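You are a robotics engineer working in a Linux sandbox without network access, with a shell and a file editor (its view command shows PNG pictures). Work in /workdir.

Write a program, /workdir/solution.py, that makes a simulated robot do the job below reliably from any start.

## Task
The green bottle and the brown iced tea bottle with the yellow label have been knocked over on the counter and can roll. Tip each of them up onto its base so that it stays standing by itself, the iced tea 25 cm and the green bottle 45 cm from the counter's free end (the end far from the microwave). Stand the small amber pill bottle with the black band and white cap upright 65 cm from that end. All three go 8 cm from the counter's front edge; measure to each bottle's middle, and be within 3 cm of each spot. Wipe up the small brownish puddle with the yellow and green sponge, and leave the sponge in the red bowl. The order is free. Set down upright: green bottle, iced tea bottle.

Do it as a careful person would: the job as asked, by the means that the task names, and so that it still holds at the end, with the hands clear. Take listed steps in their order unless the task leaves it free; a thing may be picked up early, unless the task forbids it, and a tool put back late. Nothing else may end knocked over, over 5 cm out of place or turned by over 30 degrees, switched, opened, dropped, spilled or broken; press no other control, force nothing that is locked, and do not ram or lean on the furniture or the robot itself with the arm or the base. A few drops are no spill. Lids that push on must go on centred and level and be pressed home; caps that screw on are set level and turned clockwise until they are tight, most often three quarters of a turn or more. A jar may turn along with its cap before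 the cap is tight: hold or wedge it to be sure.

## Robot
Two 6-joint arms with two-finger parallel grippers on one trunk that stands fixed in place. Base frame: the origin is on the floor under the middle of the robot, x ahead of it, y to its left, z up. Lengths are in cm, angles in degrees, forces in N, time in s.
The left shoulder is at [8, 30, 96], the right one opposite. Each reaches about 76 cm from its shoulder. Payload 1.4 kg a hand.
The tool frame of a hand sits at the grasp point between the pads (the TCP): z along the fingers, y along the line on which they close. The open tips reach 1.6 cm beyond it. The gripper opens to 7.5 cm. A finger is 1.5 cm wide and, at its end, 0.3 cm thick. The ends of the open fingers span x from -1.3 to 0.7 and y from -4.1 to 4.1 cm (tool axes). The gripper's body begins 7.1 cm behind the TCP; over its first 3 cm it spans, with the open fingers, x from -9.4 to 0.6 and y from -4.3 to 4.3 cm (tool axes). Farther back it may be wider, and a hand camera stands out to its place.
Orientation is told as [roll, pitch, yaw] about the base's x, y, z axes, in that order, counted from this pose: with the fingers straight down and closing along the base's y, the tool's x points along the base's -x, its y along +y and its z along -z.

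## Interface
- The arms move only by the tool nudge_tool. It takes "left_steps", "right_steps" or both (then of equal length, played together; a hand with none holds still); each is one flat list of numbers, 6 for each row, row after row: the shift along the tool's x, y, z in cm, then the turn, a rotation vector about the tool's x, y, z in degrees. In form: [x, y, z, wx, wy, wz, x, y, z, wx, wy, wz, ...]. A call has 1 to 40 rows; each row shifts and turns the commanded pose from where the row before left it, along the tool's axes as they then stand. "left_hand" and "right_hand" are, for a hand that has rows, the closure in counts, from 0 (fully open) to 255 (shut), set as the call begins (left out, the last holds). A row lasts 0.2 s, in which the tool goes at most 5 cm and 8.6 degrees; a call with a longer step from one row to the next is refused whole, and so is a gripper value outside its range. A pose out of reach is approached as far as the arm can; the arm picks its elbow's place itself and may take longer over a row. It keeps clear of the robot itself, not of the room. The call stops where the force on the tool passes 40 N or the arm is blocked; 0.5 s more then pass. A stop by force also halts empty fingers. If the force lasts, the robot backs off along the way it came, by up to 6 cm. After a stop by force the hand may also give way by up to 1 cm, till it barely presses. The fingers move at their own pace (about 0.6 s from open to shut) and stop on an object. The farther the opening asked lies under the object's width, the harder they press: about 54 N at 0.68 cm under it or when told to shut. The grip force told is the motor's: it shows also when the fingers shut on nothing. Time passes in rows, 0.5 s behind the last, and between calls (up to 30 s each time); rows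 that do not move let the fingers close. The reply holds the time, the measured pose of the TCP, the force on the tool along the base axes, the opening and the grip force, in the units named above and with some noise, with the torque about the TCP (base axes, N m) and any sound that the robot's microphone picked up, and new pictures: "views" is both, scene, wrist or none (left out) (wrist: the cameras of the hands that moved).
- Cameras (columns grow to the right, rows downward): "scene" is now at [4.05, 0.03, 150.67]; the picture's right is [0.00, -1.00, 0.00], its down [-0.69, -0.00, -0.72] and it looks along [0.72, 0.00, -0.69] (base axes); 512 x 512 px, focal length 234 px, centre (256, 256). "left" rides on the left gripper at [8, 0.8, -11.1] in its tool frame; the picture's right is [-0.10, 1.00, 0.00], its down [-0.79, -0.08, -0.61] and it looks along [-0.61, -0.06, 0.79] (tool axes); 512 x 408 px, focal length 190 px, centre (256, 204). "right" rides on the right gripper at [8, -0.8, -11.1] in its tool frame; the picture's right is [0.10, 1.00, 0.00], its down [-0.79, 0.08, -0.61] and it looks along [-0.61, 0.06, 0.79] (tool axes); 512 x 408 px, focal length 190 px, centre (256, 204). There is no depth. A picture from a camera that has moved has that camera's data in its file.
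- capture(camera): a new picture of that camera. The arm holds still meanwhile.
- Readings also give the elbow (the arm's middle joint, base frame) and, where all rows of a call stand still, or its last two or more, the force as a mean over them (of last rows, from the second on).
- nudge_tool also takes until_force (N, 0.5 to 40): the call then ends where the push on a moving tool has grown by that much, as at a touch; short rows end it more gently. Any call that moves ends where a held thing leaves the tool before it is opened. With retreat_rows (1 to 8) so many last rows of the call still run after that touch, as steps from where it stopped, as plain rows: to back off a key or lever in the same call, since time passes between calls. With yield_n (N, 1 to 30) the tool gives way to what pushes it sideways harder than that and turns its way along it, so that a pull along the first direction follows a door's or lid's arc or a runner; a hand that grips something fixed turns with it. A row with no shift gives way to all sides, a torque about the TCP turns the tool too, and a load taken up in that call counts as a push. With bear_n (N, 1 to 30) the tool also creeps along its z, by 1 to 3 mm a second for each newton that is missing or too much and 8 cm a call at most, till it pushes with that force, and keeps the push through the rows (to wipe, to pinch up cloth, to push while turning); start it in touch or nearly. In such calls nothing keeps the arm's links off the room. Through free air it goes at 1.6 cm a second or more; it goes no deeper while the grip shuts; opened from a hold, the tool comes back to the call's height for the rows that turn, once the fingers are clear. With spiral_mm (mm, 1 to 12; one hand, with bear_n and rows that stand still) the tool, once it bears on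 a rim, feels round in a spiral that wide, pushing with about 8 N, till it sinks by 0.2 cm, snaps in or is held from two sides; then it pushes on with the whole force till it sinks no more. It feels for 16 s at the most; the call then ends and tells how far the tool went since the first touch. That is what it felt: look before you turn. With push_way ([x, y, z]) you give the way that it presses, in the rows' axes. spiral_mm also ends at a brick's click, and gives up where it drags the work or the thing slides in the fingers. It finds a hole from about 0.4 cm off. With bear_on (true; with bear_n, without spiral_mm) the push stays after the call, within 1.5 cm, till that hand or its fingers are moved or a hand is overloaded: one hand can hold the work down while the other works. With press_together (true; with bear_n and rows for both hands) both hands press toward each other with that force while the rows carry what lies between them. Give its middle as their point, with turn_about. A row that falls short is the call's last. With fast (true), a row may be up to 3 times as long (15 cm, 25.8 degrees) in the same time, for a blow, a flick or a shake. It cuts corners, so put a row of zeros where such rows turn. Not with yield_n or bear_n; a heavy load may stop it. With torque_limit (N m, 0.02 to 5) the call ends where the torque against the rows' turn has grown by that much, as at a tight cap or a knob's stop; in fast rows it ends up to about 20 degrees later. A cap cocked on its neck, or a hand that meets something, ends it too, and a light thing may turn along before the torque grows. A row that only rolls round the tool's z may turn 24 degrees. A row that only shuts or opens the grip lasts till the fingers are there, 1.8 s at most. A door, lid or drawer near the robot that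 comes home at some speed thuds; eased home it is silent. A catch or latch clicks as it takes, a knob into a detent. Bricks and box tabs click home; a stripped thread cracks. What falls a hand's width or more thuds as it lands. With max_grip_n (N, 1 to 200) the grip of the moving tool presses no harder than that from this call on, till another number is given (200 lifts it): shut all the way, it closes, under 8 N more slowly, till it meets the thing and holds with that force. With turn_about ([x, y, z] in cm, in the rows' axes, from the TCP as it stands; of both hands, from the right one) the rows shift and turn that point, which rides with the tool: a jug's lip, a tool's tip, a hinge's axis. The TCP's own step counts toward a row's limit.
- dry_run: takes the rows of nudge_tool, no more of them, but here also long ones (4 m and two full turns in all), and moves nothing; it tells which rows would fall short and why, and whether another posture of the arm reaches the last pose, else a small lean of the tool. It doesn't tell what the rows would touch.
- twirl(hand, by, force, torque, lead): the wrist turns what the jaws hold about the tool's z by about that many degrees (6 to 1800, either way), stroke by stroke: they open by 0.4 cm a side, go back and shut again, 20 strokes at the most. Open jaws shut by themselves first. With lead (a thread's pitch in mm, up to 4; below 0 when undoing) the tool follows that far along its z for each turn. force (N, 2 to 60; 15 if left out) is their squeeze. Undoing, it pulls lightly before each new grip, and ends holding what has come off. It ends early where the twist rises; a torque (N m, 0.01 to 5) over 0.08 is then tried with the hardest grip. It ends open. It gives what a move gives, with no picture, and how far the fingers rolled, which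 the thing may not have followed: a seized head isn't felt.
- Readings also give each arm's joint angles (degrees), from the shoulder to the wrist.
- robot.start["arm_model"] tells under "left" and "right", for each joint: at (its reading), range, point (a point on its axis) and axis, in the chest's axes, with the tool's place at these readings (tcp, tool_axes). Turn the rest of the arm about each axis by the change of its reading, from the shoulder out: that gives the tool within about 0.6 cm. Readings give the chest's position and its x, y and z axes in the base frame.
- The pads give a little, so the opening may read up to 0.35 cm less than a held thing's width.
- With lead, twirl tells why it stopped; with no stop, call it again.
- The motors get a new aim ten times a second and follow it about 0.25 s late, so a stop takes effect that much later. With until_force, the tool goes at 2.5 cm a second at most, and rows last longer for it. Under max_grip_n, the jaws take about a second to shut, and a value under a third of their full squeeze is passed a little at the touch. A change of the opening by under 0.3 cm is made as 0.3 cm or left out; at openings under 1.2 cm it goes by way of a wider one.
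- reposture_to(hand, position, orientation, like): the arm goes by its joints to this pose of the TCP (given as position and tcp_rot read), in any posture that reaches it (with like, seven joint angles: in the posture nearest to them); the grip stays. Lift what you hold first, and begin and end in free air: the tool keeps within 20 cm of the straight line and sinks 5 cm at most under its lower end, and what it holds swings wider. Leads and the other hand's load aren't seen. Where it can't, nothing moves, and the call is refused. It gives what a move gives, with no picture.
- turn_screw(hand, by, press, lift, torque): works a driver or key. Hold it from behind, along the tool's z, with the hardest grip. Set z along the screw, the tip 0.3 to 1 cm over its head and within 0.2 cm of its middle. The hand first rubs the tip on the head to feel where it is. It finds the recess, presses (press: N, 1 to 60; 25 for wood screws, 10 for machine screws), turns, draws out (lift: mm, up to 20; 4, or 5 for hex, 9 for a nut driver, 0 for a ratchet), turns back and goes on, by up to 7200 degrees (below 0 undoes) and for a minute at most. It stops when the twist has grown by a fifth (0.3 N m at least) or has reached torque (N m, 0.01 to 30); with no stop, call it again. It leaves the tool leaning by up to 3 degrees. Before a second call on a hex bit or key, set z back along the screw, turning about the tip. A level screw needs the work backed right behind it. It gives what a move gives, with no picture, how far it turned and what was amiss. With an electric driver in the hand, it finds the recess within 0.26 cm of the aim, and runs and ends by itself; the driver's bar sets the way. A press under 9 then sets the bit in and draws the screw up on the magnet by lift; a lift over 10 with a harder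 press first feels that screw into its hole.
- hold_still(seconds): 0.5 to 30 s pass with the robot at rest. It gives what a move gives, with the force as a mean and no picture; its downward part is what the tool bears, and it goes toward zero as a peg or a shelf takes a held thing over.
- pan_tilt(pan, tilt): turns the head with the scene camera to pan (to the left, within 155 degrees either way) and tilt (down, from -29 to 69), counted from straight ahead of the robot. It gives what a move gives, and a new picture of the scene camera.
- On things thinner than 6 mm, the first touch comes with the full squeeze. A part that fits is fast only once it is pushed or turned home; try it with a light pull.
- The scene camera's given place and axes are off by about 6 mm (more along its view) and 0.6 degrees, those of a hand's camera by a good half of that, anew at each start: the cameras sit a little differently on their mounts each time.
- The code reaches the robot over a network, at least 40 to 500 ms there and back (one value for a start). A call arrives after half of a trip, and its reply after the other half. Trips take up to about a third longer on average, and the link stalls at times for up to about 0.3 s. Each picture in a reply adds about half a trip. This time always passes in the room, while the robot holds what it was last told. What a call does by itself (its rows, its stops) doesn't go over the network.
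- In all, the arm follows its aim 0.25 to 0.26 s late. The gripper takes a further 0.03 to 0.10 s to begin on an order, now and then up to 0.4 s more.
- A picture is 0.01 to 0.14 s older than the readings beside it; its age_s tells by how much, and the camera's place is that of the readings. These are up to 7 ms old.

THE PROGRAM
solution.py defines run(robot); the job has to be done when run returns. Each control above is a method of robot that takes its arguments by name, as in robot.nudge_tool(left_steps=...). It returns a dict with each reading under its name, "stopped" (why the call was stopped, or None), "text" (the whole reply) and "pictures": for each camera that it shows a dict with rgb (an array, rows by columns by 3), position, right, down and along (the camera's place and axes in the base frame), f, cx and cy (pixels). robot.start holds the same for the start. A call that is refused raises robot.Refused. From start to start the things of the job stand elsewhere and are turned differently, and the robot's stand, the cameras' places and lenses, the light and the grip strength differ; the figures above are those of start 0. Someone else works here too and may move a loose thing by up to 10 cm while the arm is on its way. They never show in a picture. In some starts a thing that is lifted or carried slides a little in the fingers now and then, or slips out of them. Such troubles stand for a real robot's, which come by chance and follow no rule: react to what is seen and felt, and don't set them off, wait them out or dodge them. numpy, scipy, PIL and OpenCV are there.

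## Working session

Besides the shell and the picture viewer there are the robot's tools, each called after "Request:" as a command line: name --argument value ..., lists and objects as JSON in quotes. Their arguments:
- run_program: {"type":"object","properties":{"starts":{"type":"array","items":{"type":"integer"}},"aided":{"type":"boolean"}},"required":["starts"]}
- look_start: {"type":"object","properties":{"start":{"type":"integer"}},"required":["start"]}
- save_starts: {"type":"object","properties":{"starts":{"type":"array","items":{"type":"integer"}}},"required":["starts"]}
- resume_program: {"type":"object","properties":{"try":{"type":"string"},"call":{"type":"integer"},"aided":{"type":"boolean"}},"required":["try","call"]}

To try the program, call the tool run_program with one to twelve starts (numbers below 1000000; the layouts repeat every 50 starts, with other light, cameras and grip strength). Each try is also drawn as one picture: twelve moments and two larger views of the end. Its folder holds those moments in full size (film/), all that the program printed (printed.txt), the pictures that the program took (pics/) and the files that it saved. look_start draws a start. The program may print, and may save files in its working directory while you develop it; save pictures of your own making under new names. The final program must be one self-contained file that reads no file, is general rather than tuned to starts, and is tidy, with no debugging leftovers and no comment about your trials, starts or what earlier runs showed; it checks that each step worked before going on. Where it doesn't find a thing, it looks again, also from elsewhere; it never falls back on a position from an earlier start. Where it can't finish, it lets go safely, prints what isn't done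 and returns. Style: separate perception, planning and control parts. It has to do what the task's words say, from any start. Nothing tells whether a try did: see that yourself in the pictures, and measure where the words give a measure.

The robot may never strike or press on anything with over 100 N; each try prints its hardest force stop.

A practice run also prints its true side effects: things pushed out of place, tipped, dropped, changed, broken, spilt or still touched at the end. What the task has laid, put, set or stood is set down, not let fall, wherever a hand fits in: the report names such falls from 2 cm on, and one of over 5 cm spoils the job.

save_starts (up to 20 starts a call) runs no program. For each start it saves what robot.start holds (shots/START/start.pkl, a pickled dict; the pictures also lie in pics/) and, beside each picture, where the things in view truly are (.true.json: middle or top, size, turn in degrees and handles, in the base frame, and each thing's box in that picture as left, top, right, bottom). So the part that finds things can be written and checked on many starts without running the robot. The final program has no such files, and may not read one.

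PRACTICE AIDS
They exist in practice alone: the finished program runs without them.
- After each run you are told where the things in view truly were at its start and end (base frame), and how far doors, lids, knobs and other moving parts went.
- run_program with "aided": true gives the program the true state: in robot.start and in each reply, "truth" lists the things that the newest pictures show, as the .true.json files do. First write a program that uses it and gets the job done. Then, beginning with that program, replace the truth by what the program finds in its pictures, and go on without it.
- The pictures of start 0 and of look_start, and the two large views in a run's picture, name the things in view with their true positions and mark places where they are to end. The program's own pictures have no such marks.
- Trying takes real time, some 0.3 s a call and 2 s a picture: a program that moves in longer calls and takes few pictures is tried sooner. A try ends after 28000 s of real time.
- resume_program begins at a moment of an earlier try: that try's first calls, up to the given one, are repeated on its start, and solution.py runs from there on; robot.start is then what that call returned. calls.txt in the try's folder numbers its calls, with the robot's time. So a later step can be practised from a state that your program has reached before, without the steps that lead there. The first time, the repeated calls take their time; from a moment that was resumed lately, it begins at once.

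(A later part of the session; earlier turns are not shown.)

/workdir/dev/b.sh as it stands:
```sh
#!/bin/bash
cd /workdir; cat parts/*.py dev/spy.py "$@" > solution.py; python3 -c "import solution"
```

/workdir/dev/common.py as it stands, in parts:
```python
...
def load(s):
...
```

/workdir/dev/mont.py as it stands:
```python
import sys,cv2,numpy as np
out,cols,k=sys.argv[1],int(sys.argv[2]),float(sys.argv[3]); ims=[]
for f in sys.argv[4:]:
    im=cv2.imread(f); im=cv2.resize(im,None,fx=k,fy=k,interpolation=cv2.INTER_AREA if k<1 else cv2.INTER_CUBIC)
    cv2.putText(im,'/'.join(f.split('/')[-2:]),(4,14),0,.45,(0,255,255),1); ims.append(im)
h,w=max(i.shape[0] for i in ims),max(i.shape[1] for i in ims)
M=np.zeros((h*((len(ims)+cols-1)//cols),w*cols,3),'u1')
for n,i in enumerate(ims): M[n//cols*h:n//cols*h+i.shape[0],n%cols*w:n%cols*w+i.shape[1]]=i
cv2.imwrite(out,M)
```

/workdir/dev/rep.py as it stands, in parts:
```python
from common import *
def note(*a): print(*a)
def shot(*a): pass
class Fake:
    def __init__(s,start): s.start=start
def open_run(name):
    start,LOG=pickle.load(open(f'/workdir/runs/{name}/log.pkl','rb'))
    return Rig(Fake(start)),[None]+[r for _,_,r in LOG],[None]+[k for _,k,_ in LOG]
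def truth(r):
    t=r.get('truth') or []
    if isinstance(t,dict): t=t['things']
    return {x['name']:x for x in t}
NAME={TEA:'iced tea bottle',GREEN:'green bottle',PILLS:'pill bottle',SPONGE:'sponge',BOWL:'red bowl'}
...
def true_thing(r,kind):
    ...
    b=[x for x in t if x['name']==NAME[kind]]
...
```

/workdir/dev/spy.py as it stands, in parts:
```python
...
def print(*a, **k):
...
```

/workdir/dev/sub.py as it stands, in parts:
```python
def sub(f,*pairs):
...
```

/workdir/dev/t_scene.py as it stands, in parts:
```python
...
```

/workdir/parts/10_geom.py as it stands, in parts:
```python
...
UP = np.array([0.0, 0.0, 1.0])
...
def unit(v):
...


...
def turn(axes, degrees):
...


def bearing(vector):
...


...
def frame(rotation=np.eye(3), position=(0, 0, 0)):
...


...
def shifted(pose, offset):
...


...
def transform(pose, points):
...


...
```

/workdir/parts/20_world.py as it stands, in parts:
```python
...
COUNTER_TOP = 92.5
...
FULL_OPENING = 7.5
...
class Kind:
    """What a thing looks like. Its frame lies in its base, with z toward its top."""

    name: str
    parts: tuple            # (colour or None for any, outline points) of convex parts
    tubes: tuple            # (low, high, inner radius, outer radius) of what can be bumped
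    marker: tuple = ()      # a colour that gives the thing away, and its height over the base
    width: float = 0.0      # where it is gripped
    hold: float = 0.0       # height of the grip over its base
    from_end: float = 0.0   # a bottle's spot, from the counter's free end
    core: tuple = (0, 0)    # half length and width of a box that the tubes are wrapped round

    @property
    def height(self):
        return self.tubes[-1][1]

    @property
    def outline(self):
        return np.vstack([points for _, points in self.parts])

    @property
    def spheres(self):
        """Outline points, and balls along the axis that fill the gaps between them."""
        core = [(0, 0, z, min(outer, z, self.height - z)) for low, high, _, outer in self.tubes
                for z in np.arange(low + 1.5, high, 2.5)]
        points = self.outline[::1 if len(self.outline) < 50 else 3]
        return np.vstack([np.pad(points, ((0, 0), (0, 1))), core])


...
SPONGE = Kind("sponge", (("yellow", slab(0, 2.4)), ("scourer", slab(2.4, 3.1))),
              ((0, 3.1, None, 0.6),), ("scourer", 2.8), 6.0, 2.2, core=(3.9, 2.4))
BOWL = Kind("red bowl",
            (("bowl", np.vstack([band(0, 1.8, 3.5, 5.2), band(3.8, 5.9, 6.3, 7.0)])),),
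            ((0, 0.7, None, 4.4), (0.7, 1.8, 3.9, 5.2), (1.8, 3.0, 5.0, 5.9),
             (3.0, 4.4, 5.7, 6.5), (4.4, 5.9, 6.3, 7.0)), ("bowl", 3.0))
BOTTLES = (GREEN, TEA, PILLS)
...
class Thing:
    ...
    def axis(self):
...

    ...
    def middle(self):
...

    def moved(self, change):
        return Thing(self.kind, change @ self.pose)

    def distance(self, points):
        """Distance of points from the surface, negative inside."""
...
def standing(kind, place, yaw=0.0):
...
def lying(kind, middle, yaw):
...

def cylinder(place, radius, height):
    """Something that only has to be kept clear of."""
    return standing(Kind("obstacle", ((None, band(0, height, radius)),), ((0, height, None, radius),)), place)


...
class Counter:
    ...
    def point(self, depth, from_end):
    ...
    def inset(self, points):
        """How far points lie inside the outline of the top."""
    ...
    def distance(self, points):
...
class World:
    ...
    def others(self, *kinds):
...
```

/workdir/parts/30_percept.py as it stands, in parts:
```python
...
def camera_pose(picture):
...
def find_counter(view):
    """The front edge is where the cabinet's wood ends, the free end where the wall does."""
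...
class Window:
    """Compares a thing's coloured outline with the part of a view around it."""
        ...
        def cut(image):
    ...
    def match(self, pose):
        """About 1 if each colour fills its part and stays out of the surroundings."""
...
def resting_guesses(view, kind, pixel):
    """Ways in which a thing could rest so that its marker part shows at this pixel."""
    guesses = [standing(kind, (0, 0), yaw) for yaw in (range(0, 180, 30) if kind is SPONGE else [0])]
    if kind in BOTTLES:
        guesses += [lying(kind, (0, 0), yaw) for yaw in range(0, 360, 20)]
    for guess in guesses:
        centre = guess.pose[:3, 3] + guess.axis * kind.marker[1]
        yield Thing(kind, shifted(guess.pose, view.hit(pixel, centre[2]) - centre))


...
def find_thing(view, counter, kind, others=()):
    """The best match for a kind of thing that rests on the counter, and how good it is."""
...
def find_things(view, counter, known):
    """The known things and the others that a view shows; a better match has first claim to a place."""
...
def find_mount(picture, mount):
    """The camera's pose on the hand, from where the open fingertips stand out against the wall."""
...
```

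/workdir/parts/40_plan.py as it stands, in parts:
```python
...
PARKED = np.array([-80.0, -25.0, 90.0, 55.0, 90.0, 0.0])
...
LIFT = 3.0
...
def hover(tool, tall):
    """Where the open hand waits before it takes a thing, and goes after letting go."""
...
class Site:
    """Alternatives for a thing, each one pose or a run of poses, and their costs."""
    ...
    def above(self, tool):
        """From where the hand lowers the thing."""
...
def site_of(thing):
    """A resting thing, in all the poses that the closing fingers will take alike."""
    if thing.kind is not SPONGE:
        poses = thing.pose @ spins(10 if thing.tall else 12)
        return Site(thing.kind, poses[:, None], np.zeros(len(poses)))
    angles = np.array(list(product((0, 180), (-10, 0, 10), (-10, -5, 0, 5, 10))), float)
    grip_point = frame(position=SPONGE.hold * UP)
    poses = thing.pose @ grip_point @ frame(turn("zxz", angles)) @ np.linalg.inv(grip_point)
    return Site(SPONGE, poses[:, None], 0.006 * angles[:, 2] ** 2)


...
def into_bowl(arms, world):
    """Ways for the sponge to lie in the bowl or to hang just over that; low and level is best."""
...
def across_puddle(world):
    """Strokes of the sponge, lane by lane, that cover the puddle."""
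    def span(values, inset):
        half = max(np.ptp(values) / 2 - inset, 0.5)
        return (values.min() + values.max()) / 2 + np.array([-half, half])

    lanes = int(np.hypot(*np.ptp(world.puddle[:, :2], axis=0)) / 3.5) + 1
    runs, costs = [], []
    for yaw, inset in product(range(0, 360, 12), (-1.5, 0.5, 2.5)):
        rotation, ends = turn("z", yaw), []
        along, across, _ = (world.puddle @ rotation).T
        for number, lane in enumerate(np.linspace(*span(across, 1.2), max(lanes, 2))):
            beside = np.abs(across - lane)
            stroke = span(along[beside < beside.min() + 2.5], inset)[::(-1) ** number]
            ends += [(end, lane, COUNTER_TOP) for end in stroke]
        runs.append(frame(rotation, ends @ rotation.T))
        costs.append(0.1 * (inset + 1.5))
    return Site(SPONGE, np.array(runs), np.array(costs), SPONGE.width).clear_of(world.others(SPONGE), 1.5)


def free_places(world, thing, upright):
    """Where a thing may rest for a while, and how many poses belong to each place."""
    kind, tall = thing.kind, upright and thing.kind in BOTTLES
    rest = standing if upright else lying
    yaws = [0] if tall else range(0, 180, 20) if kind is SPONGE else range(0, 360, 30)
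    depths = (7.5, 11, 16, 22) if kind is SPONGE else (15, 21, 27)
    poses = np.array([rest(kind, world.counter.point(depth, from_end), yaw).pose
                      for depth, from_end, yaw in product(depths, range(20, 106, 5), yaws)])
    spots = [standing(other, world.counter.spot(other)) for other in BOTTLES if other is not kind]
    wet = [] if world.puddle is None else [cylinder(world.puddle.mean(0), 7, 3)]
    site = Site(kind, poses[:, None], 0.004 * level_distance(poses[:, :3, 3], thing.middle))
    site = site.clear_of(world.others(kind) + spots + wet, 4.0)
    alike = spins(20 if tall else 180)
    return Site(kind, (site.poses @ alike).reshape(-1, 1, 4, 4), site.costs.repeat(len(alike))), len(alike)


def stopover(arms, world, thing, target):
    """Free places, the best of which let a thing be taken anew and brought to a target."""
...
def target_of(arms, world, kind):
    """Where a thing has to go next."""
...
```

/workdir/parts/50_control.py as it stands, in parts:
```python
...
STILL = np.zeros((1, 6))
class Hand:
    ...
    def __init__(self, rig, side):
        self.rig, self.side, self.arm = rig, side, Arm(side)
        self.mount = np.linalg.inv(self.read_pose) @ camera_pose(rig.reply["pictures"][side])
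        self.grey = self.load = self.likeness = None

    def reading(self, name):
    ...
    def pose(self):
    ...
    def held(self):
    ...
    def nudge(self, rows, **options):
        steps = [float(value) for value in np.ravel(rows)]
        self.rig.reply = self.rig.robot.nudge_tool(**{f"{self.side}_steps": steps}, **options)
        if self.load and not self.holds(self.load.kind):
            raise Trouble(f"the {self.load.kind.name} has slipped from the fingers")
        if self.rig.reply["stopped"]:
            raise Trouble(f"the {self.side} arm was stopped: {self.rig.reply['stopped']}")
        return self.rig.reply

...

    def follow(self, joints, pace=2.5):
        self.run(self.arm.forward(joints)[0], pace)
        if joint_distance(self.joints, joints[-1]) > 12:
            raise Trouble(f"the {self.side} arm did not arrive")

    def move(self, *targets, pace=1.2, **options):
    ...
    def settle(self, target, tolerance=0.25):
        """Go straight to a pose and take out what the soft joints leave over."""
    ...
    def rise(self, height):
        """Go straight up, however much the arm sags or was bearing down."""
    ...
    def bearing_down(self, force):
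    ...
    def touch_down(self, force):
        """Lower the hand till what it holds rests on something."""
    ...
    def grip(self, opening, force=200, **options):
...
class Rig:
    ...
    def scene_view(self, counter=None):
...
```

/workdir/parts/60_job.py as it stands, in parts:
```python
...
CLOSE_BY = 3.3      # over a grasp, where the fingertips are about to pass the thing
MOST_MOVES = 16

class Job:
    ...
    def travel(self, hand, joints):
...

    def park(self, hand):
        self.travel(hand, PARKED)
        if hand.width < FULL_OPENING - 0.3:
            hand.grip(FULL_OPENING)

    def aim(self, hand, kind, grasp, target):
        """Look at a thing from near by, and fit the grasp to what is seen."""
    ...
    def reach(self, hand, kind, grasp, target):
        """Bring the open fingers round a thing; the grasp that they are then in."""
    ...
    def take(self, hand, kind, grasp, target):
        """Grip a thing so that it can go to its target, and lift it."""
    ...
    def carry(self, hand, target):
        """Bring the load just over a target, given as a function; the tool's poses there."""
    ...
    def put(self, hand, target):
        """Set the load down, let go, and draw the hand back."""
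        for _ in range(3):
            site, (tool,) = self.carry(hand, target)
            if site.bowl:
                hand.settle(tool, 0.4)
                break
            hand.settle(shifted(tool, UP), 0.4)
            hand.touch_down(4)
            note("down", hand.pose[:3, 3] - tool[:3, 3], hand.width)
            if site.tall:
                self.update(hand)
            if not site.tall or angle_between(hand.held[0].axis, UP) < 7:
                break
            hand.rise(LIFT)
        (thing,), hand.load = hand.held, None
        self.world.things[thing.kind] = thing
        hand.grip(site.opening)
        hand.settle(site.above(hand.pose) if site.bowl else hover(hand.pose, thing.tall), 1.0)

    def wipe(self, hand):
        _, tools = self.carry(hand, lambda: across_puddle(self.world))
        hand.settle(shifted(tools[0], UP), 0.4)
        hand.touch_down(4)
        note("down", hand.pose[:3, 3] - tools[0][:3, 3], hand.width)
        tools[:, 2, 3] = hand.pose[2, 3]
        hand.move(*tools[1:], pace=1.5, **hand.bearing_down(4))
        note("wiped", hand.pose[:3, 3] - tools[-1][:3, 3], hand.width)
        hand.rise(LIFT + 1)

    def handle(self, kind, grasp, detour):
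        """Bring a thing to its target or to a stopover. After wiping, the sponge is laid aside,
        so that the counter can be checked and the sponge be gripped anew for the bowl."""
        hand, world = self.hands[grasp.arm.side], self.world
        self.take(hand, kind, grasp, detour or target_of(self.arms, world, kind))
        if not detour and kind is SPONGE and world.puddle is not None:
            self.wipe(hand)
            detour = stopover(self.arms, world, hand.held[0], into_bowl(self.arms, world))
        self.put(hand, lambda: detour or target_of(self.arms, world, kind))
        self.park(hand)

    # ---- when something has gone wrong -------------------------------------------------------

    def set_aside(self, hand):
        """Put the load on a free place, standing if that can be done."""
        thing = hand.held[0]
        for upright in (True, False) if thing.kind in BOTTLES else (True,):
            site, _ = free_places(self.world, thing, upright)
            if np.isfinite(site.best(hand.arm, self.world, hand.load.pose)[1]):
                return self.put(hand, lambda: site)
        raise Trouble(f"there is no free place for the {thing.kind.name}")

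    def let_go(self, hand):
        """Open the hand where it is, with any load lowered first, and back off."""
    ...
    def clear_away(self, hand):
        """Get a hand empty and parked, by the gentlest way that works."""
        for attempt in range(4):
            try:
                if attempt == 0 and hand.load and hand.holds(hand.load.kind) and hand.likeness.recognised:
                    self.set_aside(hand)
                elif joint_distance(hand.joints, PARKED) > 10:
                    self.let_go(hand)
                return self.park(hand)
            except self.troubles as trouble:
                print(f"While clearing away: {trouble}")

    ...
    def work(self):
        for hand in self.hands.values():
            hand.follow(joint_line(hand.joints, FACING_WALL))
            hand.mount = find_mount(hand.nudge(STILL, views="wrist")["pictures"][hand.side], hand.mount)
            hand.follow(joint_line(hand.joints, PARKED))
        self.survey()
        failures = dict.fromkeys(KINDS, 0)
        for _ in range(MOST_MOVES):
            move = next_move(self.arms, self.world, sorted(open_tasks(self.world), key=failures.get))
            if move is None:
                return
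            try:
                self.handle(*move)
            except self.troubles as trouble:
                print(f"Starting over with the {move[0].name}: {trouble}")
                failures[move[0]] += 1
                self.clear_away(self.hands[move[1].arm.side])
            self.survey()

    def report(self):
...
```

```bash
cd /workdir; export OMP_NUM_THREADS=1; nohup python3 dev/replay.py 013_start167 013_start169 013_start172 $(ls runs | grep ^012_) > /tmp/c.txt 2>&1 &
cd /workdir; cat > dev/tips.py <<'EOF'
import sys; sys.path.insert(0,'/workdir/dev')
from rep import *
for name in sys.argv[1:]:
    if not os.path.exists(f'/workdir/runs/{name}/state.pkl'): continue
    rig,R,K=open_run(name); S=pickle.load(open(f'/workdir/runs/{name}/state.pkl','rb')); out=[]; on=False
    for i in range(1,min(len(R),len(S))):
        k=K[i]; s='left' if 'left_steps' in k else 'right'; P=S[i]['pose'][s]; w=R[i][s+'_grip_width']
        def tips(P,w): return [min(transform(P,np.array([(x,sg*w/2,1.6) for x in (-1.3,.7)]))[:,2])-COUNTER_TOP for sg in (-1,1)]
        if k.get('max_grip_n')==12:
            P0=S[i-1]['pose'][s]; on=True
            out.append('\n   grip[%d] slant %.0f lean %.0f tips %.1f %.1f w%.2f'%(i,np.degrees(np.arccos(-P0[2,2])),np.degrees(np.arcsin(P0[2,1])),*tips(P0,7.5),w))
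        elif s+'_hand' in k: on=False
        elif on and 'bear_n' in k: out.append(' | %d: %.1f %.1f s%.0f'%(len(k[s+'_steps'])//6,*tips(P,w),np.degrees(np.arccos(-P[2,2]))))
    print(name,*out)
EOF
python3 dev/tips.py $(ls runs | grep ^013_)
```

```text
013_start157 
   grip[82] slant 40 lean 0 tips 0.6 0.6 w4.01  | 6: 0.6 0.6 s40  | 6: 0.3 0.3 s41  | 6: 0.1 0.2 s42  | 30: 0.4 0.4 s43  | 6: 0.5 0.6 s40  | 6: 0.2 0.3 s41 
   grip[114] slant 45 lean -0 tips 0.7 0.7 w4.18
013_start159 
   grip[83] slant 45 lean 0 tips 0.7 0.7 w4.05  | 6: 1.0 1.1 s45  | 6: 0.7 0.7 s46  | 6: 0.5 0.6 s47  | 40: 0.1 0.2 s53  | 2: 0.1 0.2 s53  | 6: 0.8 0.9 s46  | 6: 0.6 0.6 s47 
   grip[118] slant 60 lean 0 tips 0.7 0.7 w3.55
013_start161 
   grip[94] slant 40 lean -0 tips 0.5 0.5 w4.30  | 6: 0.2 0.2 s39  | 6: -0.1 -0.0 s40  | 29: -0.1 -0.1 s41  | 6: 0.4 0.4 s39  | 6: 0.0 0.0 s40  | 6: -0.2 -0.2 s41 
   grip[124] slant 35 lean 0 tips 0.8 0.8 w3.98
013_start162 
   grip[88] slant 45 lean 0 tips 0.8 0.8 w4.02  | 6: 0.8 0.8 s43  | 6: 0.5 0.5 s44  | 40: 0.0 -0.0 s48  | 2: 0.0 0.0 s48  | 6: 0.9 0.9 s44  | 6: 0.6 0.6 s45 
   grip[128] slant 60 lean 0 tips 1.0 1.0 w4.02
013_start164 
   grip[92] slant 45 lean -0 tips 0.9 0.9 w3.76  | 6: 1.2 1.3 s45  | 6: 1.0 1.1 s45  | 40: 0.7 0.7 s53  | 13: 0.3 0.3 s49  | 6: 1.4 1.5 s44  | 6: 1.1 1.2 s45  | 6: 0.9 1.0 s46 
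   grip[131] slant 65 lean -0 tips 1.0 1.0 w3.46
013_start165 
   grip[90] slant 45 lean 0 tips 0.4 0.5 w2.48
013_start166 
   grip[89] slant 35 lean -0 tips 0.9 0.9 w4.03  | 6: 0.9 0.9 s34  | 6: 0.6 0.6 s35  | 40: 0.2 0.4 s42  | 1: 0.2 0.4 s42  | 6: 1.1 1.2 s37  | 6: 0.7 0.8 s38  | 6: 0.5 0.6 s38 
   grip[126] slant 55 lean 0 tips 1.0 1.0 w3.98
013_start168 
   grip[102] slant 45 lean -0 tips 0.6 0.5 w4.12  | 6: 0.9 1.0 s46  | 6: 0.6 0.6 s47  | 6: 0.4 0.5 s48  | 40: 0.2 0.3 s53  | 15: -0.2 -0.1 s50  | 6: 0.7 0.8 s45  | 6: 0.3 0.5 s46  | 6: 0.2 0.4 s47 
   grip[141] slant 65 lean 0 tips 1.1 1.1 w3.59
013_start170 
   grip[91] slant 40 lean -0 tips 1.0 1.0 w3.90  | 6: 1.2 1.1 s38  | 6: 0.9 0.9 s39  | 31: 0.4 0.5 s46  | 6: 1.2 1.1 s38  | 6: 0.9 0.8 s39 
   grip[125] slant 45 lean -0 tips 0.7 0.7 w4.16
```

```bash
cd /workdir; export OMP_NUM_THREADS=1; cat > dev/bowl.py <<'EOF'
import sys; sys.path.insert(0,'/workdir/dev')
from rep import *
for name in sys.argv[1:]:
    rig,R,K=open_run(name); S=pickle.load(open(f'/workdir/runs/{name}/state.pkl','rb'))
    n=max(i for i in range(1,len(K)) if K[i].get('max_grip_n')==12); s='left' if 'left_steps' in K[n] else 'right'
    print(name); b=None
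    for i in range(n,len(R)):
        b=true_thing(R[i],BOWL) or b; t=true_thing(R[i],SPONGE); P=S[i]['pose'][s]; L=S[i]['load'][s]
        if not b: continue
        mb=S[i]['things']['red bowl'][:3,3] if 'red bowl' in S[i]['things'] else np.nan
        k={a:(len(v)//6 if 'steps' in a else v) for a,v in K[i].items() if a!='push_way'}
        print(' ',i,list(k.values()),'true',t and np.round(t.middle-b.pose[:3,3],1),'model',None if L is None else np.round(Thing(SPONGE,P@L).middle-mb,1),'tcp',np.round(P[:3,3]-mb,1),'b',np.round(b.middle[:2],1),'w',R[i][s+'_grip_width'],'F',R[i][s+'_wrist_force'])
EOF
python3 dev/bowl.py 013_start162 013_start168 | cut -c1-190; python3 dev/mont.py view/a.png 3 0.9 $(ls runs/013_start162/fit_*| tail -3) $(ls runs/013_start168/fit_*| tail -3)
```

```text
013_start162
  128 [5, 12, 255, 'wrist'] true [-30.3  31.4   1.7] model [-31.6  31.4   1.8] tcp [-32.4  31.3   2.5] b [71.6 12.5] w 4.02 F [1.6, 0.8, 1.1]
  129 [5] true [-30.6  31.2   3.2] model [-32.   31.2   3.5] tcp [-32.8  31.1   4.3] b [71.6 12.5] w 4.02 F [0.5, 0.5, -1.9]
  130 [4] true [-30.7  31.1   4.4] model [-32.   31.1   4.6] tcp [-32.8  31.1   5.4] b [71.6 12.5] w 4.02 F [0.0, 0.2, -2.6]
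  131 [1, 'both'] true [-30.7  31.1   4.4] model [-31.7  31.1   4.3] tcp [-32.8  31.1   5.4] b [71.6 12.5] w 4.02 F [0.9, 0.7, -2.7]
  132 [33] true [-2.   1.2 12.5] model [-2.1  0.9 12.5] tcp [-3.2  1.2 13.6] b [71.6 12.5] w 3.74 F [-7.7, 2.4, -4.2]
  133 [1, 'both'] true [-2.   1.2 12.5] model [-1.8  1.1 12.5] tcp [-3.1  1.4 13.6] b [71.6 12.5] w 3.74 F [-7.3, 2.1, -2.6]
  134 [4] true [-2.2  0.7 11.4] model [-2.   0.7 11.3] tcp [-3.3  1.  12.4] b [71.6 12.5] w 3.74 F [-9.4, 2.0, -3.5]
  135 [8] true [-0.3  0.1  5.4] model [-0.   0.1  5.4] tcp [-1.3  0.4  6.5] b [71.6 12.5] w 3.74 F [5.3, -0.9, 3.2]
  136 [1] true [-0.2  0.   4.5] model None tcp [-1.3  0.3  5.7] b [71.6 12.5] w 3.74 F [-3.7, 1.5, 1.5]
  137 [5, 200, 31] true [-0.1 -0.1  3.9] model None tcp [-1.3  0.2  5.7] b [71.6 12.5] w 6.55 F [-2.6, 0.6, -0.8]
  138 [8] true [-2.8 -0.8  6. ] model None tcp [-3.1  0.8 10.6] b [71.6 12.5] w 6.55 F [8.6, -4.0, 1.0]
  139 [4] true [-2.7 -0.9  5. ] model None tcp [-3.4  0.7 12.5] b [71.6 12.5] w 6.55 F [5.6, -1.8, 0.2]
  140 [38] true [-2.7 -0.9  5. ] model None tcp [-63.   45.4  26.8] b [71.6 12.5] w 6.55 F [2.4, 1.4, 2.5]
  141 [5, 200, 0] true [-2.7 -0.9  5. ] model None tcp [-63.1  45.3  26.7] b [71.6 12.5] w 7.45 F [1.0, 0.1, -0.1]
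  142 [4.5348785671594785, 45.0] true [-2.7 -0.9  5. ] model None tcp [-63.1  45.4  26.7] b [71.6 12.5] w 7.45 F [1.6, 0.1, 0.0]
013_start168
  141 [5, 12, 255, 'wrist'] true [-30.9  33.8   1.7] model [-30.8  33.8   1.8] tcp [-33.5  34.5   2.6] b [75.5  7.5] w 3.59 F [-0.7, -1.3, 1.0]
  142 [5] true [-31.2  33.5   3. ] model [-31.1  33.7   3.5] tcp [-33.8  34.4   4.3] b [75.5  7.5] w 3.26 F [-0.3, -1.7, -2.6]
  143 [4] true [-31.2  33.5   4.2] model [-31.2  33.6   4.7] tcp [-33.8  34.4   5.6] b [75.5  7.5] w 3.26 F [-0.8, -1.0, -3.3]
  144 [1, 'both'] true [-31.2  33.5   4.2] model [-30.6  33.5   4.3] tcp [-33.8  34.4   5.6] b [75.5  7.5] w 3.26 F [0.3, 0.0, -2.9]
  145 [35] true [-2.5  1.6 12. ] model [-2.2  1.  12.4] tcp [-5.3  2.  13.7] b [75.5  7.5] w 3.26 F [-12.1, 3.6, -3.7]
  146 [1, 'both'] true [-2.5  1.6 12. ] model [-1.9  1.4 12.1] tcp [-5.6  2.5 13.2] b [75.5  7.5] w 3.26 F [-12.3, 4.0, -4.4]
  147 [4] true [-2.8  1.  10.9] model [-2.   0.8 11.2] tcp [-5.6  2.  12.4] b [75.5  7.5] w 3.26 F [-13.3, 3.8, -5.5]
  148 [8] true [-0.7  0.1  5.2] model [-0.1 -0.1  5.4] tcp [-3.7  1.1  6.5] b [75.5  7.5] w 3.26 F [-1.3, 0.1, 0.7]
  149 [1] true [-0.6  0.1  4.7] model None tcp [-3.6  1.   6. ] b [75.5  7.5] w 3.26 F [-10.4, 3.8, -1.7]
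  150 [5, 200, 31] true [-0.3  0.   4. ] model None tcp [-3.5  1.1  5.5] b [75.2  7.6] w 6.56 F [3.0, -1.0, 1.0]
  151 [8] true [-1.   1.9  5.5] model None tcp [-5.3  1.7 10.7] b [74.9  7.7] w 6.56 F [-1.6, 0.7, -2.0]
  152 [4] true [-1.6  2.2  5. ] model None tcp [-5.6  1.8 13.3] b [74.9  7.7] w 6.56 F [1.6, -0.3, 1.7]
  153 [4] true [-1.6  2.2  5. ] model None tcp [-5.7  1.8 11.1] b [74.9  7.7] w 6.56 F [-11.0, 3.5, -4.7]
  154 [40] true [-1.6  2.2  5. ] model None tcp [-64.4  51.5  26.1] b [74.9  7.7] w 6.56 F [1.6, 1.5, 2.8]
  155 [5, 200, 0] true [-1.6  2.2  5. ] model None tcp [-64.5  51.4  26.1] b [74.9  7.7] w 7.46 F [1.0, 0.4, 2.3]
  156 [0.7090323027659015, 45.0] true [-1.6  2.2  5. ] model None tcp [-63.7  51.2  26.1] b [74.9  7.7] w 7.46 F [0.4, 1.6, 2.5]
  157 [18] true [-1.6  2.2  5. ] model None tcp [-63.7  51.2  26. ] b [74.9  7.7] w 7.46 F [1.2, 1.0, 2.0]
  158 [1, 'both'] true [-1.6  2.2  5. ] model None tcp [-63.7  51.2  26. ] b [74.9  7.7] w 7.46 F [1.0, 1.4, 2.8]
  159 [4] true [-1.6  2.2  5. ] model None tcp [-63.6  51.2  26. ] b [74.9  7.7] w 7.46 F [0.0, 0.9, 1.8]
  160 [1] true [-1.6  2.2  5. ] model None tcp [-63.6  51.2  26. ] b [74.9  7.7] w 7.46 F [-0.2, 1.2, 3.3]
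  161 [9] true [-1.6  2.2  5. ] model None tcp [-63.6  51.2  26. ] b [74.9  7.7] w 7.46 F [0.3, 1.5, 1.7]
  162 [1] true [-1.6  2.2  5. ] model None tcp [-63.7  51.2  26. ] b [74.9  7.7] w 7.46 F [1.1, 1.2, 1.5]
  163 [5, 45, 255, 'wrist'] true [-1.6  2.2  5. ] model None tcp [-63.7  51.2  26. ] b [74.9  7.7] w 7.46 F [-0.4, 0.9, 1.6]
  164 [5] true [-1.6  2.2  5. ] model None tcp [-63.7  51.2  26. ] b [74.9  7.7] w 7.46 F [0.8, 0.5, 1.9]
  165 [5] true [-1.6  2.2  5. ] model None tcp [-63.7  51.2  26. ] b [74.9  7.7] w 7.46 F [0.7, 1.1, 1.0]
  166 [4] true [-1.6  2.2  5. ] model None tcp [-63.7  51.2  26. ] b [74.9  7.7] w 7.46 F [0.6, 1.4, 2.0]
  167 [1, 'both'] true [-1.6  2.2  5. ] model None tcp [-63.7  51.2  26. ] b [74.9  7.7] w 7.46 F [0.0, 1.1, 2.3]
  168 [6] true [-1.6  2.2  5. ] model None tcp [-63.7  51.2  26. ] b [74.9  7.7] w 7.46 F [-0.3, -0.1, 1.9]
  169 [1, 'both'] true [-1.6  2.2  5. ] model None tcp [-63.7  51.2  26. ] b [74.9  7.7] w 7.46 F [0.8, 1.1, 2.2]
  170 [1] true [-1.6  2.2  5. ] model None tcp [-63.7  51.2  26. ] b [74.9  7.7] w 7.46 F [-0.4, 1.0, 1.5]
  171 [4] true [-1.6  2.2  5. ] model None tcp [-63.7  51.2  26. ] b [74.9  7.7] w 7.46 F [0.8, 1.3, 1.8]
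  172 [6, 4] true [-1.6  2.2  5. ] model None tcp [-63.7  51.2  26. ] b [74.9  7.7] w 7.46 F [0.7, 0.0, 1.0]
  173 [6, 4] true [-1.6  2.2  5. ] model None tcp [-63.7  51.2  26. ] b [74.9  7.7] w 7.46 F [0.6, 0.8, 1.0]
  174 [1, 'both'] true [-1.6  2.2  5. ] model None tcp [-63.7  51.2  25.9] b [74.9  7.7] w 7.46 F [1.0, 1.6, 1.9]
  175 [5, 200, 0] true [-1.6  2.2  5. ] model None tcp [-63.7  51.2  25.9] b [74.9  7.7] w 7.46 F [-0.1, 0.3, 1.5]
  176 [9] true [-1.6  2.2  5. ] model None tcp [-63.7  51.2  25.9] b [74.9  7.7] w 7.46 F [-0.2, 0.3, 1.1]
  177 [21] true [-1.6  2.2  5. ] model None tcp [-63.7  51.1  25.9] b [74.9  7.7] w 7.46 F [0.4, 1.0, 0.7]
  178 [0.7090323027659015, 45.0] true [-1.6  2.2  5. ] model None tcp [-63.7  51.2  25.9] b [74.9  7.7] w 7.46 F [0.5, 0.7, 1.4]
```

View /workdir/view/a.png

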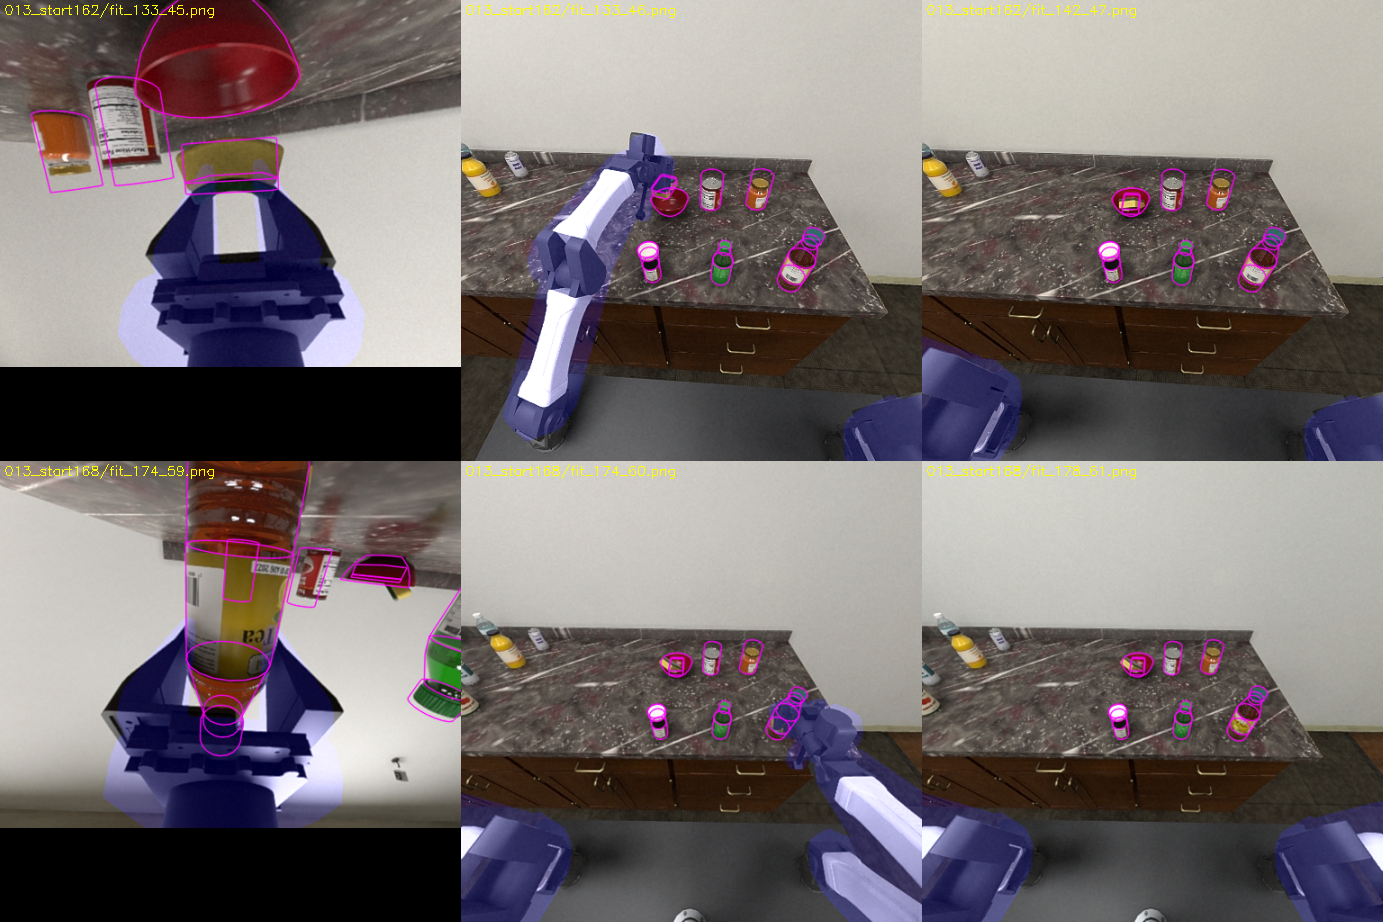

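```bash
cd /workdir; for r in runs/013_*; do grep -B1 "'left_steps': [234][0-9], 'bear_n\|'right_steps': [234][0-9], 'bear_n" $r/calls_full.txt | sed "s/'push_way[^}]*}//; s/nudge_tool//; s/stop=.*//; s/w=.*//" | paste - - | cut -c1-220; done; grep -A4 "'left_steps': 40, 'bear_n" runs/013_start159/calls_full.txt | sed "s/'push_way[^}]*}//" | cut -c1-200; python3 - <<'EOF'
import pickle
s,L=pickle.load(open('/workdir/runs/013_start159/log.pkl','rb'))
for i,(n,k,r) in enumerate(L):
    if 'bear_n' in k and len(k.get('left_steps',[]))>200: print(r['text'][:900])
EOF
```

```text
[92]  {'left_steps': 6, 'bear_n': 4,  t=246.7 p=[54.65, 32.67, 93.96] F=[-1.2, -0.3, 5.7] 	[93]  {'left_steps': 30, 'bear_n': 4,  t=251.7 p=[61.83, 35.23, 94.16] F=[2.8, 0.2, 2.7] 
[93]  {'left_steps': 6, 'bear_n': 4,  t=269.8 p=[53.39, 36.07, 94.35] F=[-1.6, -0.3, 5.2] 	[94]  {'left_steps': 40, 'bear_n': 4,  t=278.7 p=[55.75, 41.7, 93.88] F=[7.3, 1.5, 5.8] 
[103]  {'left_steps': 6, 'bear_n': 4,  t=282.8 p=[54.36, 32.22, 93.37] F=[3.4, -0.1, 5.0] 	[104]  {'left_steps': 29, 'bear_n': 4,  t=287.9 p=[61.65, 35.27, 93.38] F=[-4.1, 0.1, 1.0] 
[98]  {'left_steps': 6, 'bear_n': 4,  t=290.2 p=[55.08, 36.79, 94.82] F=[0.5, 1.1, 5.2] 	[99]  {'left_steps': 40, 'bear_n': 4,  t=299.1 p=[62.52, 42.95, 94.28] F=[-9.9, -2.9, 6.8] 
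[102]  {'left_steps': 6, 'bear_n': 4,  t=269.4 p=[53.3, 36.15, 95.43] F=[0.0, 0.5, 5.1] 	[103]  {'left_steps': 40, 'bear_n': 4,  t=278.1 p=[58.87, 41.1, 94.97] F=[6.8, 0.1, 6.0] 
[99]  {'left_steps': 6, 'bear_n': 4,  t=257.6 p=[47.8, 42.62, 95.42] F=[-0.8, -0.6, 5.7] 	[100]  {'left_steps': 40, 'bear_n': 4,  t=266.2 p=[51.41, 48.76, 95.08] F=[7.4, 0.8, 6.6] 
[104]  {'left_steps': 6, 'bear_n': 4,  t=279.1 p=[52.39, 27.61, 94.66] F=[-0.6, -1.4, 5.4] 	[105]  {'left_steps': 40, 'bear_n': 4,  t=287.9 p=[55.58, 33.18, 94.22] F=[6.5, -0.1, 6.2] 
[111]  {'left_steps': 6, 'bear_n': 4,  t=285.8 p=[52.62, 32.39, 95.5] F=[-0.8, 0.2, 3.8] 	[112]  {'left_steps': 40, 'bear_n': 4,  t=294.4 p=[60.31, 36.5, 95.13] F=[7.2, 0.1, 5.8] 
[93]  {'left_steps': 6, 'bear_n': 4,  t=280.1 p=[56.57, 37.02, 93.5] F=[-0.2, 0.7, 4.9] 	[94]  {'left_steps': 30, 'bear_n': 4,  t=287.0 p=[58.8, 42.71, 92.94] F=[7.0, 0.7, 5.8] 
[100]  {'left_steps': 6, 'bear_n': 4,  t=250.3 p=[54.91, 37.17, 95.37] F=[1.6, -0.9, 4.5] 	[101]  {'left_steps': 31, 'bear_n': 4,  t=257.1 p=[57.32, 42.71, 94.91] F=[9.1, 0.9, 7.5] 
[98]  {'left_steps': 6, 'bear_n': 4,  t=262.5 p=[53.37, 35.88, 94.12] F=[-0.3, 0.0, 4.8] 	[99]  {'left_steps': 40, 'bear_n': 4,  t=271.1 p=[55.06, 41.05, 93.58] F=[7.2, 0.5, 5.8] 
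[94] nudge_tool {'left_steps': 40, 'bear_n': 4,  t=278.7 p=[55.75, 41.7, 93.88] F=[7.3, 1.5, 5.8] w=3.81 g=8.7 stop=None | ''
[95] nudge_tool {'left_steps': 2, 'bear_n': 4,  t=279.9 p=[54.35, 41.48, 93.86] F=[6.5, 0.3, 6.0] w=3.81 g=9.1 stop=None | ''
[96] nudge_tool {'left_steps': 6} t=282.0 p=[52.5, 41.15, 94.45] F=[-0.5, -0.2, 0.3] w=3.78 g=8.0 stop=None | ''
[97] nudge_tool {'left_steps': 5} t=283.8 p=[51.04, 40.87, 95.72] F=[-2.1, -1.1, -2.0] w=3.78 g=7.1 stop=None | ''
[98] nudge_tool {'left_steps': 4} t=285.5 p=[51.03, 40.91, 97.49] F=[-1.0, -0.9, -5.1] w=3.78 g=7.8 stop=None | ''
time: 278.7
left_position: [55.75, 41.7, 93.88]
left_tcp_rot: [5.3, -50.9, 8.2]
left_wrist_force: [7.3, 1.5, 5.8]
left_moment: [-0.12, 0.04, -0.02]
left_grip_width: 3.81
left_grip_force: 8.7
left_joint angles: [-12.3, 20.8, 0.0, 102.2, 5.9, 92.1, -2.6]
left_elbow: [17.08, 32.38, 120.7]
right_position: [11.14, -58.88, 119.61]
right_tcp_rot: [0.8, -59.1, -81.0]
right_wrist_force: [0.7, -0.3, 0.6]
right_moment: [0.03, 0.0, -0.05]
right_grip_width: 7.5
right_grip_force: 0.0
right_joint angles: [-79.9, -24.3, 0.0, 89.7, 55.4, 90.1, 0.5]
right_elbow: [4.48, -21.3, 120.11]
left joints allow a turn about the tool's z of: [110.0, -120.0]
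chest position: [0.01, -0.02, 96.01]
chest axes: [[1.0, 0.0, 0.0], [0.0, 1.0, 0.0001], [0.0, -0.0001, 1.0]]
head pan, tilt: [3.1, 44.9]
```

```bash
cd /workdir; export OMP_NUM_THREADS=1; python3 - <<'EOF'
import sys; sys.path.insert(0,'dev')
from sub import *
sub('20_world.py','("scourer", 2.8), 6.0, 2.2','("sponge", 1.55), 6.0, 2.2',
'''    def moved(self, change):
        return Thing(self.kind, change @ self.pose)
''','''    @property
    def on_edge(self):
        return self.kind is SPONGE and abs(self.axis[2]) < 0.5

    def moved(self, change):
        return Thing(self.kind, change @ self.pose)
''','''def cylinder(place''','''def resting(kind, rotation):
    """A thing that is turned in some way and touches the counter with its lowest point."""
    return Thing(kind, frame(rotation, (COUNTER_TOP - (kind.outline @ rotation[2]).min()) * UP))


def cylinder(place''')
sub('30_percept.py','''    guesses = [standing(kind, (0, 0), yaw) for yaw in (range(0, 180, 30) if kind is SPONGE else [0])]
    if kind in BOTTLES:
        guesses += [lying(kind, (0, 0), yaw) for yaw in range(0, 360, 20)]
''','''    guesses = [standing(kind, (0, 0))]
    if kind in BOTTLES:
        guesses += [lying(kind, (0, 0), yaw) for yaw in range(0, 360, 20)]
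    if kind is SPONGE:
        guesses = [resting(kind, turn("xz", angles))
                   for angles in product(range(0, 360, 90), range(0, 180, 30))]
''')
sub('40_plan.py','''    grip_point = frame(position=SPONGE.hold * UP)
    poses = thing.pose @ grip_point @ frame(turn("zxz", angles)) @ np.linalg.inv(grip_point)
    return Site(SPONGE, poses[:, None], 0.006 * angles[:, 2] ** 2)
''','''    under_top = thing.middle[2] - COUNTER_TOP - SPONGE.height + SPONGE.hold
    grip_point = frame(turn("z", bearing(thing.pose[:3, 0])), thing.middle + under_top * UP)
    poses = grip_point @ frame(turn("zxz", angles)) @ frame(position=-SPONGE.hold * UP)
    return Site(SPONGE, poses[:, None], 0.006 * angles[:, 2] ** 2)


def toppling_way(world):
    """Where to push a sponge that stands on its edge: onto its foam, if there is room for that."""
    sponge = world.things[SPONGE]

    def room(way):
        place = sponge.middle + 5 * way
        return min(6, world.counter.inset(place), *(t.distance(place) for t in world.others(SPONGE)))

    return max(-sponge.axis, sponge.axis, key=room)
''','''        for number, lane in enumerate(np.linspace(*span(across, 1.2), max(lanes, 2))):
            beside = np.abs(across - lane)
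            stroke = span(along[beside < beside.min() + 2.5], inset)[::(-1) ** number]
''','''        for lane in np.linspace(*span(across, 1.2), max(lanes, 2)):
            beside = np.abs(across - lane)
            stroke = span(along[beside < beside.min() + 2.5], inset)
''','''"""Strokes of the sponge, lane by lane, that cover the puddle."""''','''"""The two ends of each of the sponge's strokes that together cover the puddle."""''',
'''    rest = standing if upright else lying
''','''    rest = standing if upright or kind is SPONGE else lying
''')
sub('50_control.py','''        self.mount = np.linalg.inv(self.read_pose) @ camera_pose(rig.reply["pictures"][side])
        self.grey = self.load = self.likeness = None
''','''        self.mount = self.grey = self.load = self.likeness = None
''','''    def follow(self, joints, pace=2.5):''','''    def calibrate(self):
        """Find the camera's pose on the hand, whose open fingers must be before the wall."""
        picture = self.nudge(STILL, views="wrist")["pictures"][self.side]
        self.mount = find_mount(picture, np.linalg.inv(self.read_pose) @ camera_pose(picture))

    def follow(self, joints, pace=2.5):''')
sub('60_job.py','''            hand.mount = find_mount(hand.nudge(STILL, views="wrist")["pictures"][hand.side], hand.mount)
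''','''            hand.calibrate()
''','''    def park(self, hand):
        self.travel(hand, PARKED)
        if hand.width < FULL_OPENING - 0.3:
            hand.grip(FULL_OPENING)

''','','''        hand.settle(site.above(hand.pose) if site.bowl else hover(hand.pose, thing.tall), 1.0)
''','''        away = site.above(hand.pose) if site.bowl else hover(hand.pose, thing.tall)
        if site.opening < FULL_OPENING:
            hand.rise(1.5)
            hand.grip(FULL_OPENING)
        hand.settle(away, 1.0)
''','''                return self.park(hand)''','''                return self.travel(hand, PARKED)''')
cut('60_job.py','    def wipe(self','    # ---- when something','''    def wipe(self, hand):
        """The sponge is only ever pulled: pushed, the slanting fingers would dig in."""
        _, tools = self.carry(hand, lambda: across_puddle(self.world))
        for ends in tools.reshape(-1, 2, 4, 4):
            near, far = sorted(ends, key=lambda tool: tool[:3, 3] @ tool[:3, 2])
            hand.settle(shifted(far, 1.5 * UP), 0.6)
            hand.touch_down(3)
            note("down", hand.pose[:3, 3] - far[:3, 3], hand.width)
            stroke = near[:3, 3] - far[:3, 3]
            hand.move(shifted(hand.pose, stroke + WIPING_LAG * unit(stroke)), **hand.bearing_down(3))
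            note("wiped", hand.pose[:3, 3] - near[:3, 3], hand.width, np.linalg.norm(stroke), hand.reading("wrist_force"))
            hand.rise(LIFT)

    def topple(self, hand, grasp, target):
        """Lay a sponge that stands on its edge flat, by a push of the open fingers round it."""
        tool = self.reach(hand, SPONGE, grasp, target).tool
        hand.move(shifted(tool, 6.5 * toppling_way(self.world)))
        hand.settle(hover(hand.pose, False), 1.0)

    def handle(self, hand, kind, grasp, detour):
        """Bring a thing to its target or to a stopover. After wiping, the sponge is laid aside,
        so that the counter can be checked and the sponge be gripped anew for the bowl."""
        world = self.world
        target = detour or target_of(self.arms, world, kind)
        if world.things[kind].on_edge:
            return self.topple(hand, grasp, target)
        self.take(hand, kind, grasp, target)
        if not detour and kind is SPONGE and world.puddle is not None:
            self.wipe(hand)
            detour = stopover(self.arms, world, hand.held[0], into_bowl(self.arms, world))
        self.put(hand, lambda: detour or target_of(self.arms, world, kind))

''')
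sub('60_job.py','''            try:
                self.handle(*move)
            except self.troubles as trouble:
                print(f"Starting over with the {move[0].name}: {trouble}")
                failures[move[0]] += 1
                self.clear_away(self.hands[move[1].arm.side])
''','''            kind, grasp, detour = move
            hand = self.hands[grasp.arm.side]
            try:
                self.handle(hand, kind, grasp, detour)
                self.travel(hand, PARKED)
            except self.troubles as trouble:
                print(f"Starting over with the {kind.name}: {trouble}")
                failures[kind] += 1
                self.clear_away(hand)
''','MOST_MOVES = 16','WIPING_LAG = 2.0    # by so much the soft arm trails when it drags the sponge\nMOST_MOVES = 16')
EOF
dev/b.sh; cat > /tmp/t.py <<'EOF'
import sys; sys.path.insert(0,'/workdir/dev')
from rep import *
for name,n in (('013_start165',94),('013_start165',96),('013_start165',98),('013_start165',76),('013_start162',142)):
    rig,R,K=open_run(name); rig.reply=R[n]; v=rig.scene_view(); c=find_counter(v); 
    if c is None: c=c0
    c0=c; v=rig.scene_view(c); t0=time.time(); t,m=find_thing(v,c,SPONGE); print(name,n,m,t.middle,t.axis,time.time()-t0,true_thing(R[n],SPONGE).middle, site_of(t).poses[7,0,:3,3])
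    F=find_things(v,c,{}); print([(k.name,np.round(Window(v,x).match(x.pose),2)) for k,x in F.items()]); print('false',find_thing(v,c,SPONGE,list(F.values()))[1])
EOF
python3 /tmp/t.py; python3 dev/t_scene.py 2 5 | cut -c1-150
```

```text
013_start165 94 0.6771917343139648 [39.  46.4 95.5] [-0.61 -0.79 -0.  ] 1.601534128189087 [39.4 47.2 95.8] [39.  46.4 95.4]
[('green bottle', np.float64(0.85)), ('red bowl', np.float64(0.82)), ('iced tea bottle', np.float64(0.81)), ('pill bottle', np.float64(0.72)), ('sponge', np.float64(0.68))]
false 0.19688570499420166
013_start165 96 0.6657576262950897 [39.01 46.41 95.5 ] [-0.61 -0.8  -0.  ] 1.540553092956543 [39.4 47.2 95.8] [39.01 46.41 95.4 ]
[('green bottle', np.float64(0.85)), ('iced tea bottle', np.float64(0.83)), ('red bowl', np.float64(0.82)), ('pill bottle', np.float64(0.72)), ('sponge', np.float64(0.67))]
false 0.20988382399082184
013_start165 98 0.6643285751342773 [39.01 46.4  95.5 ] [-0.6 -0.8 -0. ] 1.5740900039672852 [39.4 47.2 95.8] [39.01 46.4  95.4 ]
[('green bottle', np.float64(0.85)), ('iced tea bottle', np.float64(0.83)), ('red bowl', np.float64(0.82)), ('pill bottle', np.float64(0.72)), ('sponge', np.float64(0.66))]
false 0.2136148363351822
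013_start165 76 0.8359348475933075 [39.83 46.47 94.05] [0. 0. 1.] 2.220602035522461 [40.3 47.3 94.1] [39.83 46.47 92.5 ]
[('green bottle', np.float64(0.85)), ('sponge', np.float64(0.84)), ('red bowl', np.float64(0.82)), ('iced tea bottle', np.float64(0.81)), ('pill bottle', np.float64(0.72))]
false 0.20113469660282135
013_start162 142 0.2624407708644867 [74.96 14.87 94.05] [ 0.  0. -1.] 1.3155426979064941 [68.9 11.6 97.6] [74.96 14.87 92.5 ]
[('green bottle', np.float64(0.97)), ('red bowl', np.float64(0.92)), ('pill bottle', np.float64(0.8)), ('iced tea bottle', np.float64(0.78)), ('sponge', np.float64(-0.06))]
false 0.22167275846004486
   2 |g 0.86 -0.5 -0.5   0 |i 0.80 -0.2 -0.1   1 |p 0.80 -0.5 -1.0   0 | none (vis 0.0)       |r 0.78 -0.9 -1.5   0 5.5s
   7 |g 0.88 -0.1  0.2   1 |i 0.78 -0.2  0.1   1 |p 0.81  0.3  0.2   0 |s 0.89  0.2  0.1   0 |r 0.85  0.1  0.1   0 6.0s
  12 |g 0.86 -0.1 -0.1   1 |i 0.77 -0.2 -0.2   2 |p 0.79  0.3 -0.1   0 | none (vis 0.0)       |r 0.84 -0.2 -0.3   0 6.2s
  17 |g 0.86 -0.6 -0.7   1 |i 0.74 -0.5 -0.5   1 |p 0.76 -0.3 -1.4   0 |s 0.89  0.1 -1.4   1 |r 0.81 -1.2 -1.5   0 5.2s
  22 |g 0.89  0.2  0.7   1 |i 0.81 -0.1  0.4   1 |p 0.81  0.8  1.1   0 | none (vis 0.0)       |r 0.87  0.9  1.0   0 5.2s
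  27 |g 0.86 -0.1  0.2   0 |i 0.83 -0.2  0.2   1 |p 0.74  0.2  0.2   0 | none (vis 0.0)       |r 0.86  0.0  0.0   0 6.2s
  32 |g 0.87 -0.5 -1.1   1 |i 0.74 -0.3 -0.9   2 |p 0.80 -0.2 -1.7   0 |s 0.86  0.0 -1.8   0 |r 0.84 -1.2 -1.7   0 6.2s
  37 |g 0.88  0.1  0.1   1 |i 0.78 -0.2 -0.2   1 |p 0.81  0.7  0.3   0 |s 0.82  0.2  0.3   0 |r 0.86  0.5  0.2   0 6.3s
  42 |g 0.88 -0.3 -0.3   0 |i 0.78 -0.1 -0.4   1 |p 0.81  0.0 -0.5   0 | none (vis 0.0)       |r 0.82 -0.8 -0.8   0 6.1s
  47 |g 0.90 -0.3 -0.1   1 |i 0.77 -0.4 -0.1   2 |p 0.77  0.1 -0.4   0 | none (vis 0.3)       |r 0.72  0.3 -0.4   0 8.1s
 104 |g 0.89 -0.0  1.7   1 |i 0.77 -0.0  1.2   1 |p 0.81  0.2  1.8   0 |s 0.86  0.1  1.7   0 |r 0.85  0.0  1.6   0 6.8s
```

```bash
cd /workdir; cat > dev/only_sponge.py <<'EOF'
_open_tasks = open_tasks
def open_tasks(world):
    return {k: v for k, v in _open_tasks(world).items() if k is SPONGE}
EOF
dev/b.sh dev/only_sponge.py; sed -n 108,116p runs/013_start165/calls.txt | cut -c1-150; pgrep -f replay.py
```

```text
5635
```

```bash
cd /workdir; tail -18 runs/013_start165/calls.txt | cut -c1-150
```

```text
87 259.9 s nudge_tool
88 261.0 s nudge_tool
89 262.2 s nudge_tool
90 267.5 s nudge_tool
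91 270.1 s nudge_tool
92 273.0 s nudge_tool
93 278.8 s nudge_tool
94 280.2 s pan_tilt
95 286.0 s pan_tilt
96 288.0 s pan_tilt
97 290.6 s pan_tilt
98 292.7 s pan_tilt
99 298.9 s nudge_tool
100 300.1 s nudge_tool
101 306.5 s nudge_tool
102 312.1 s nudge_tool
103 313.2 s nudge_tool
104 319.6 s nudge_tool
```

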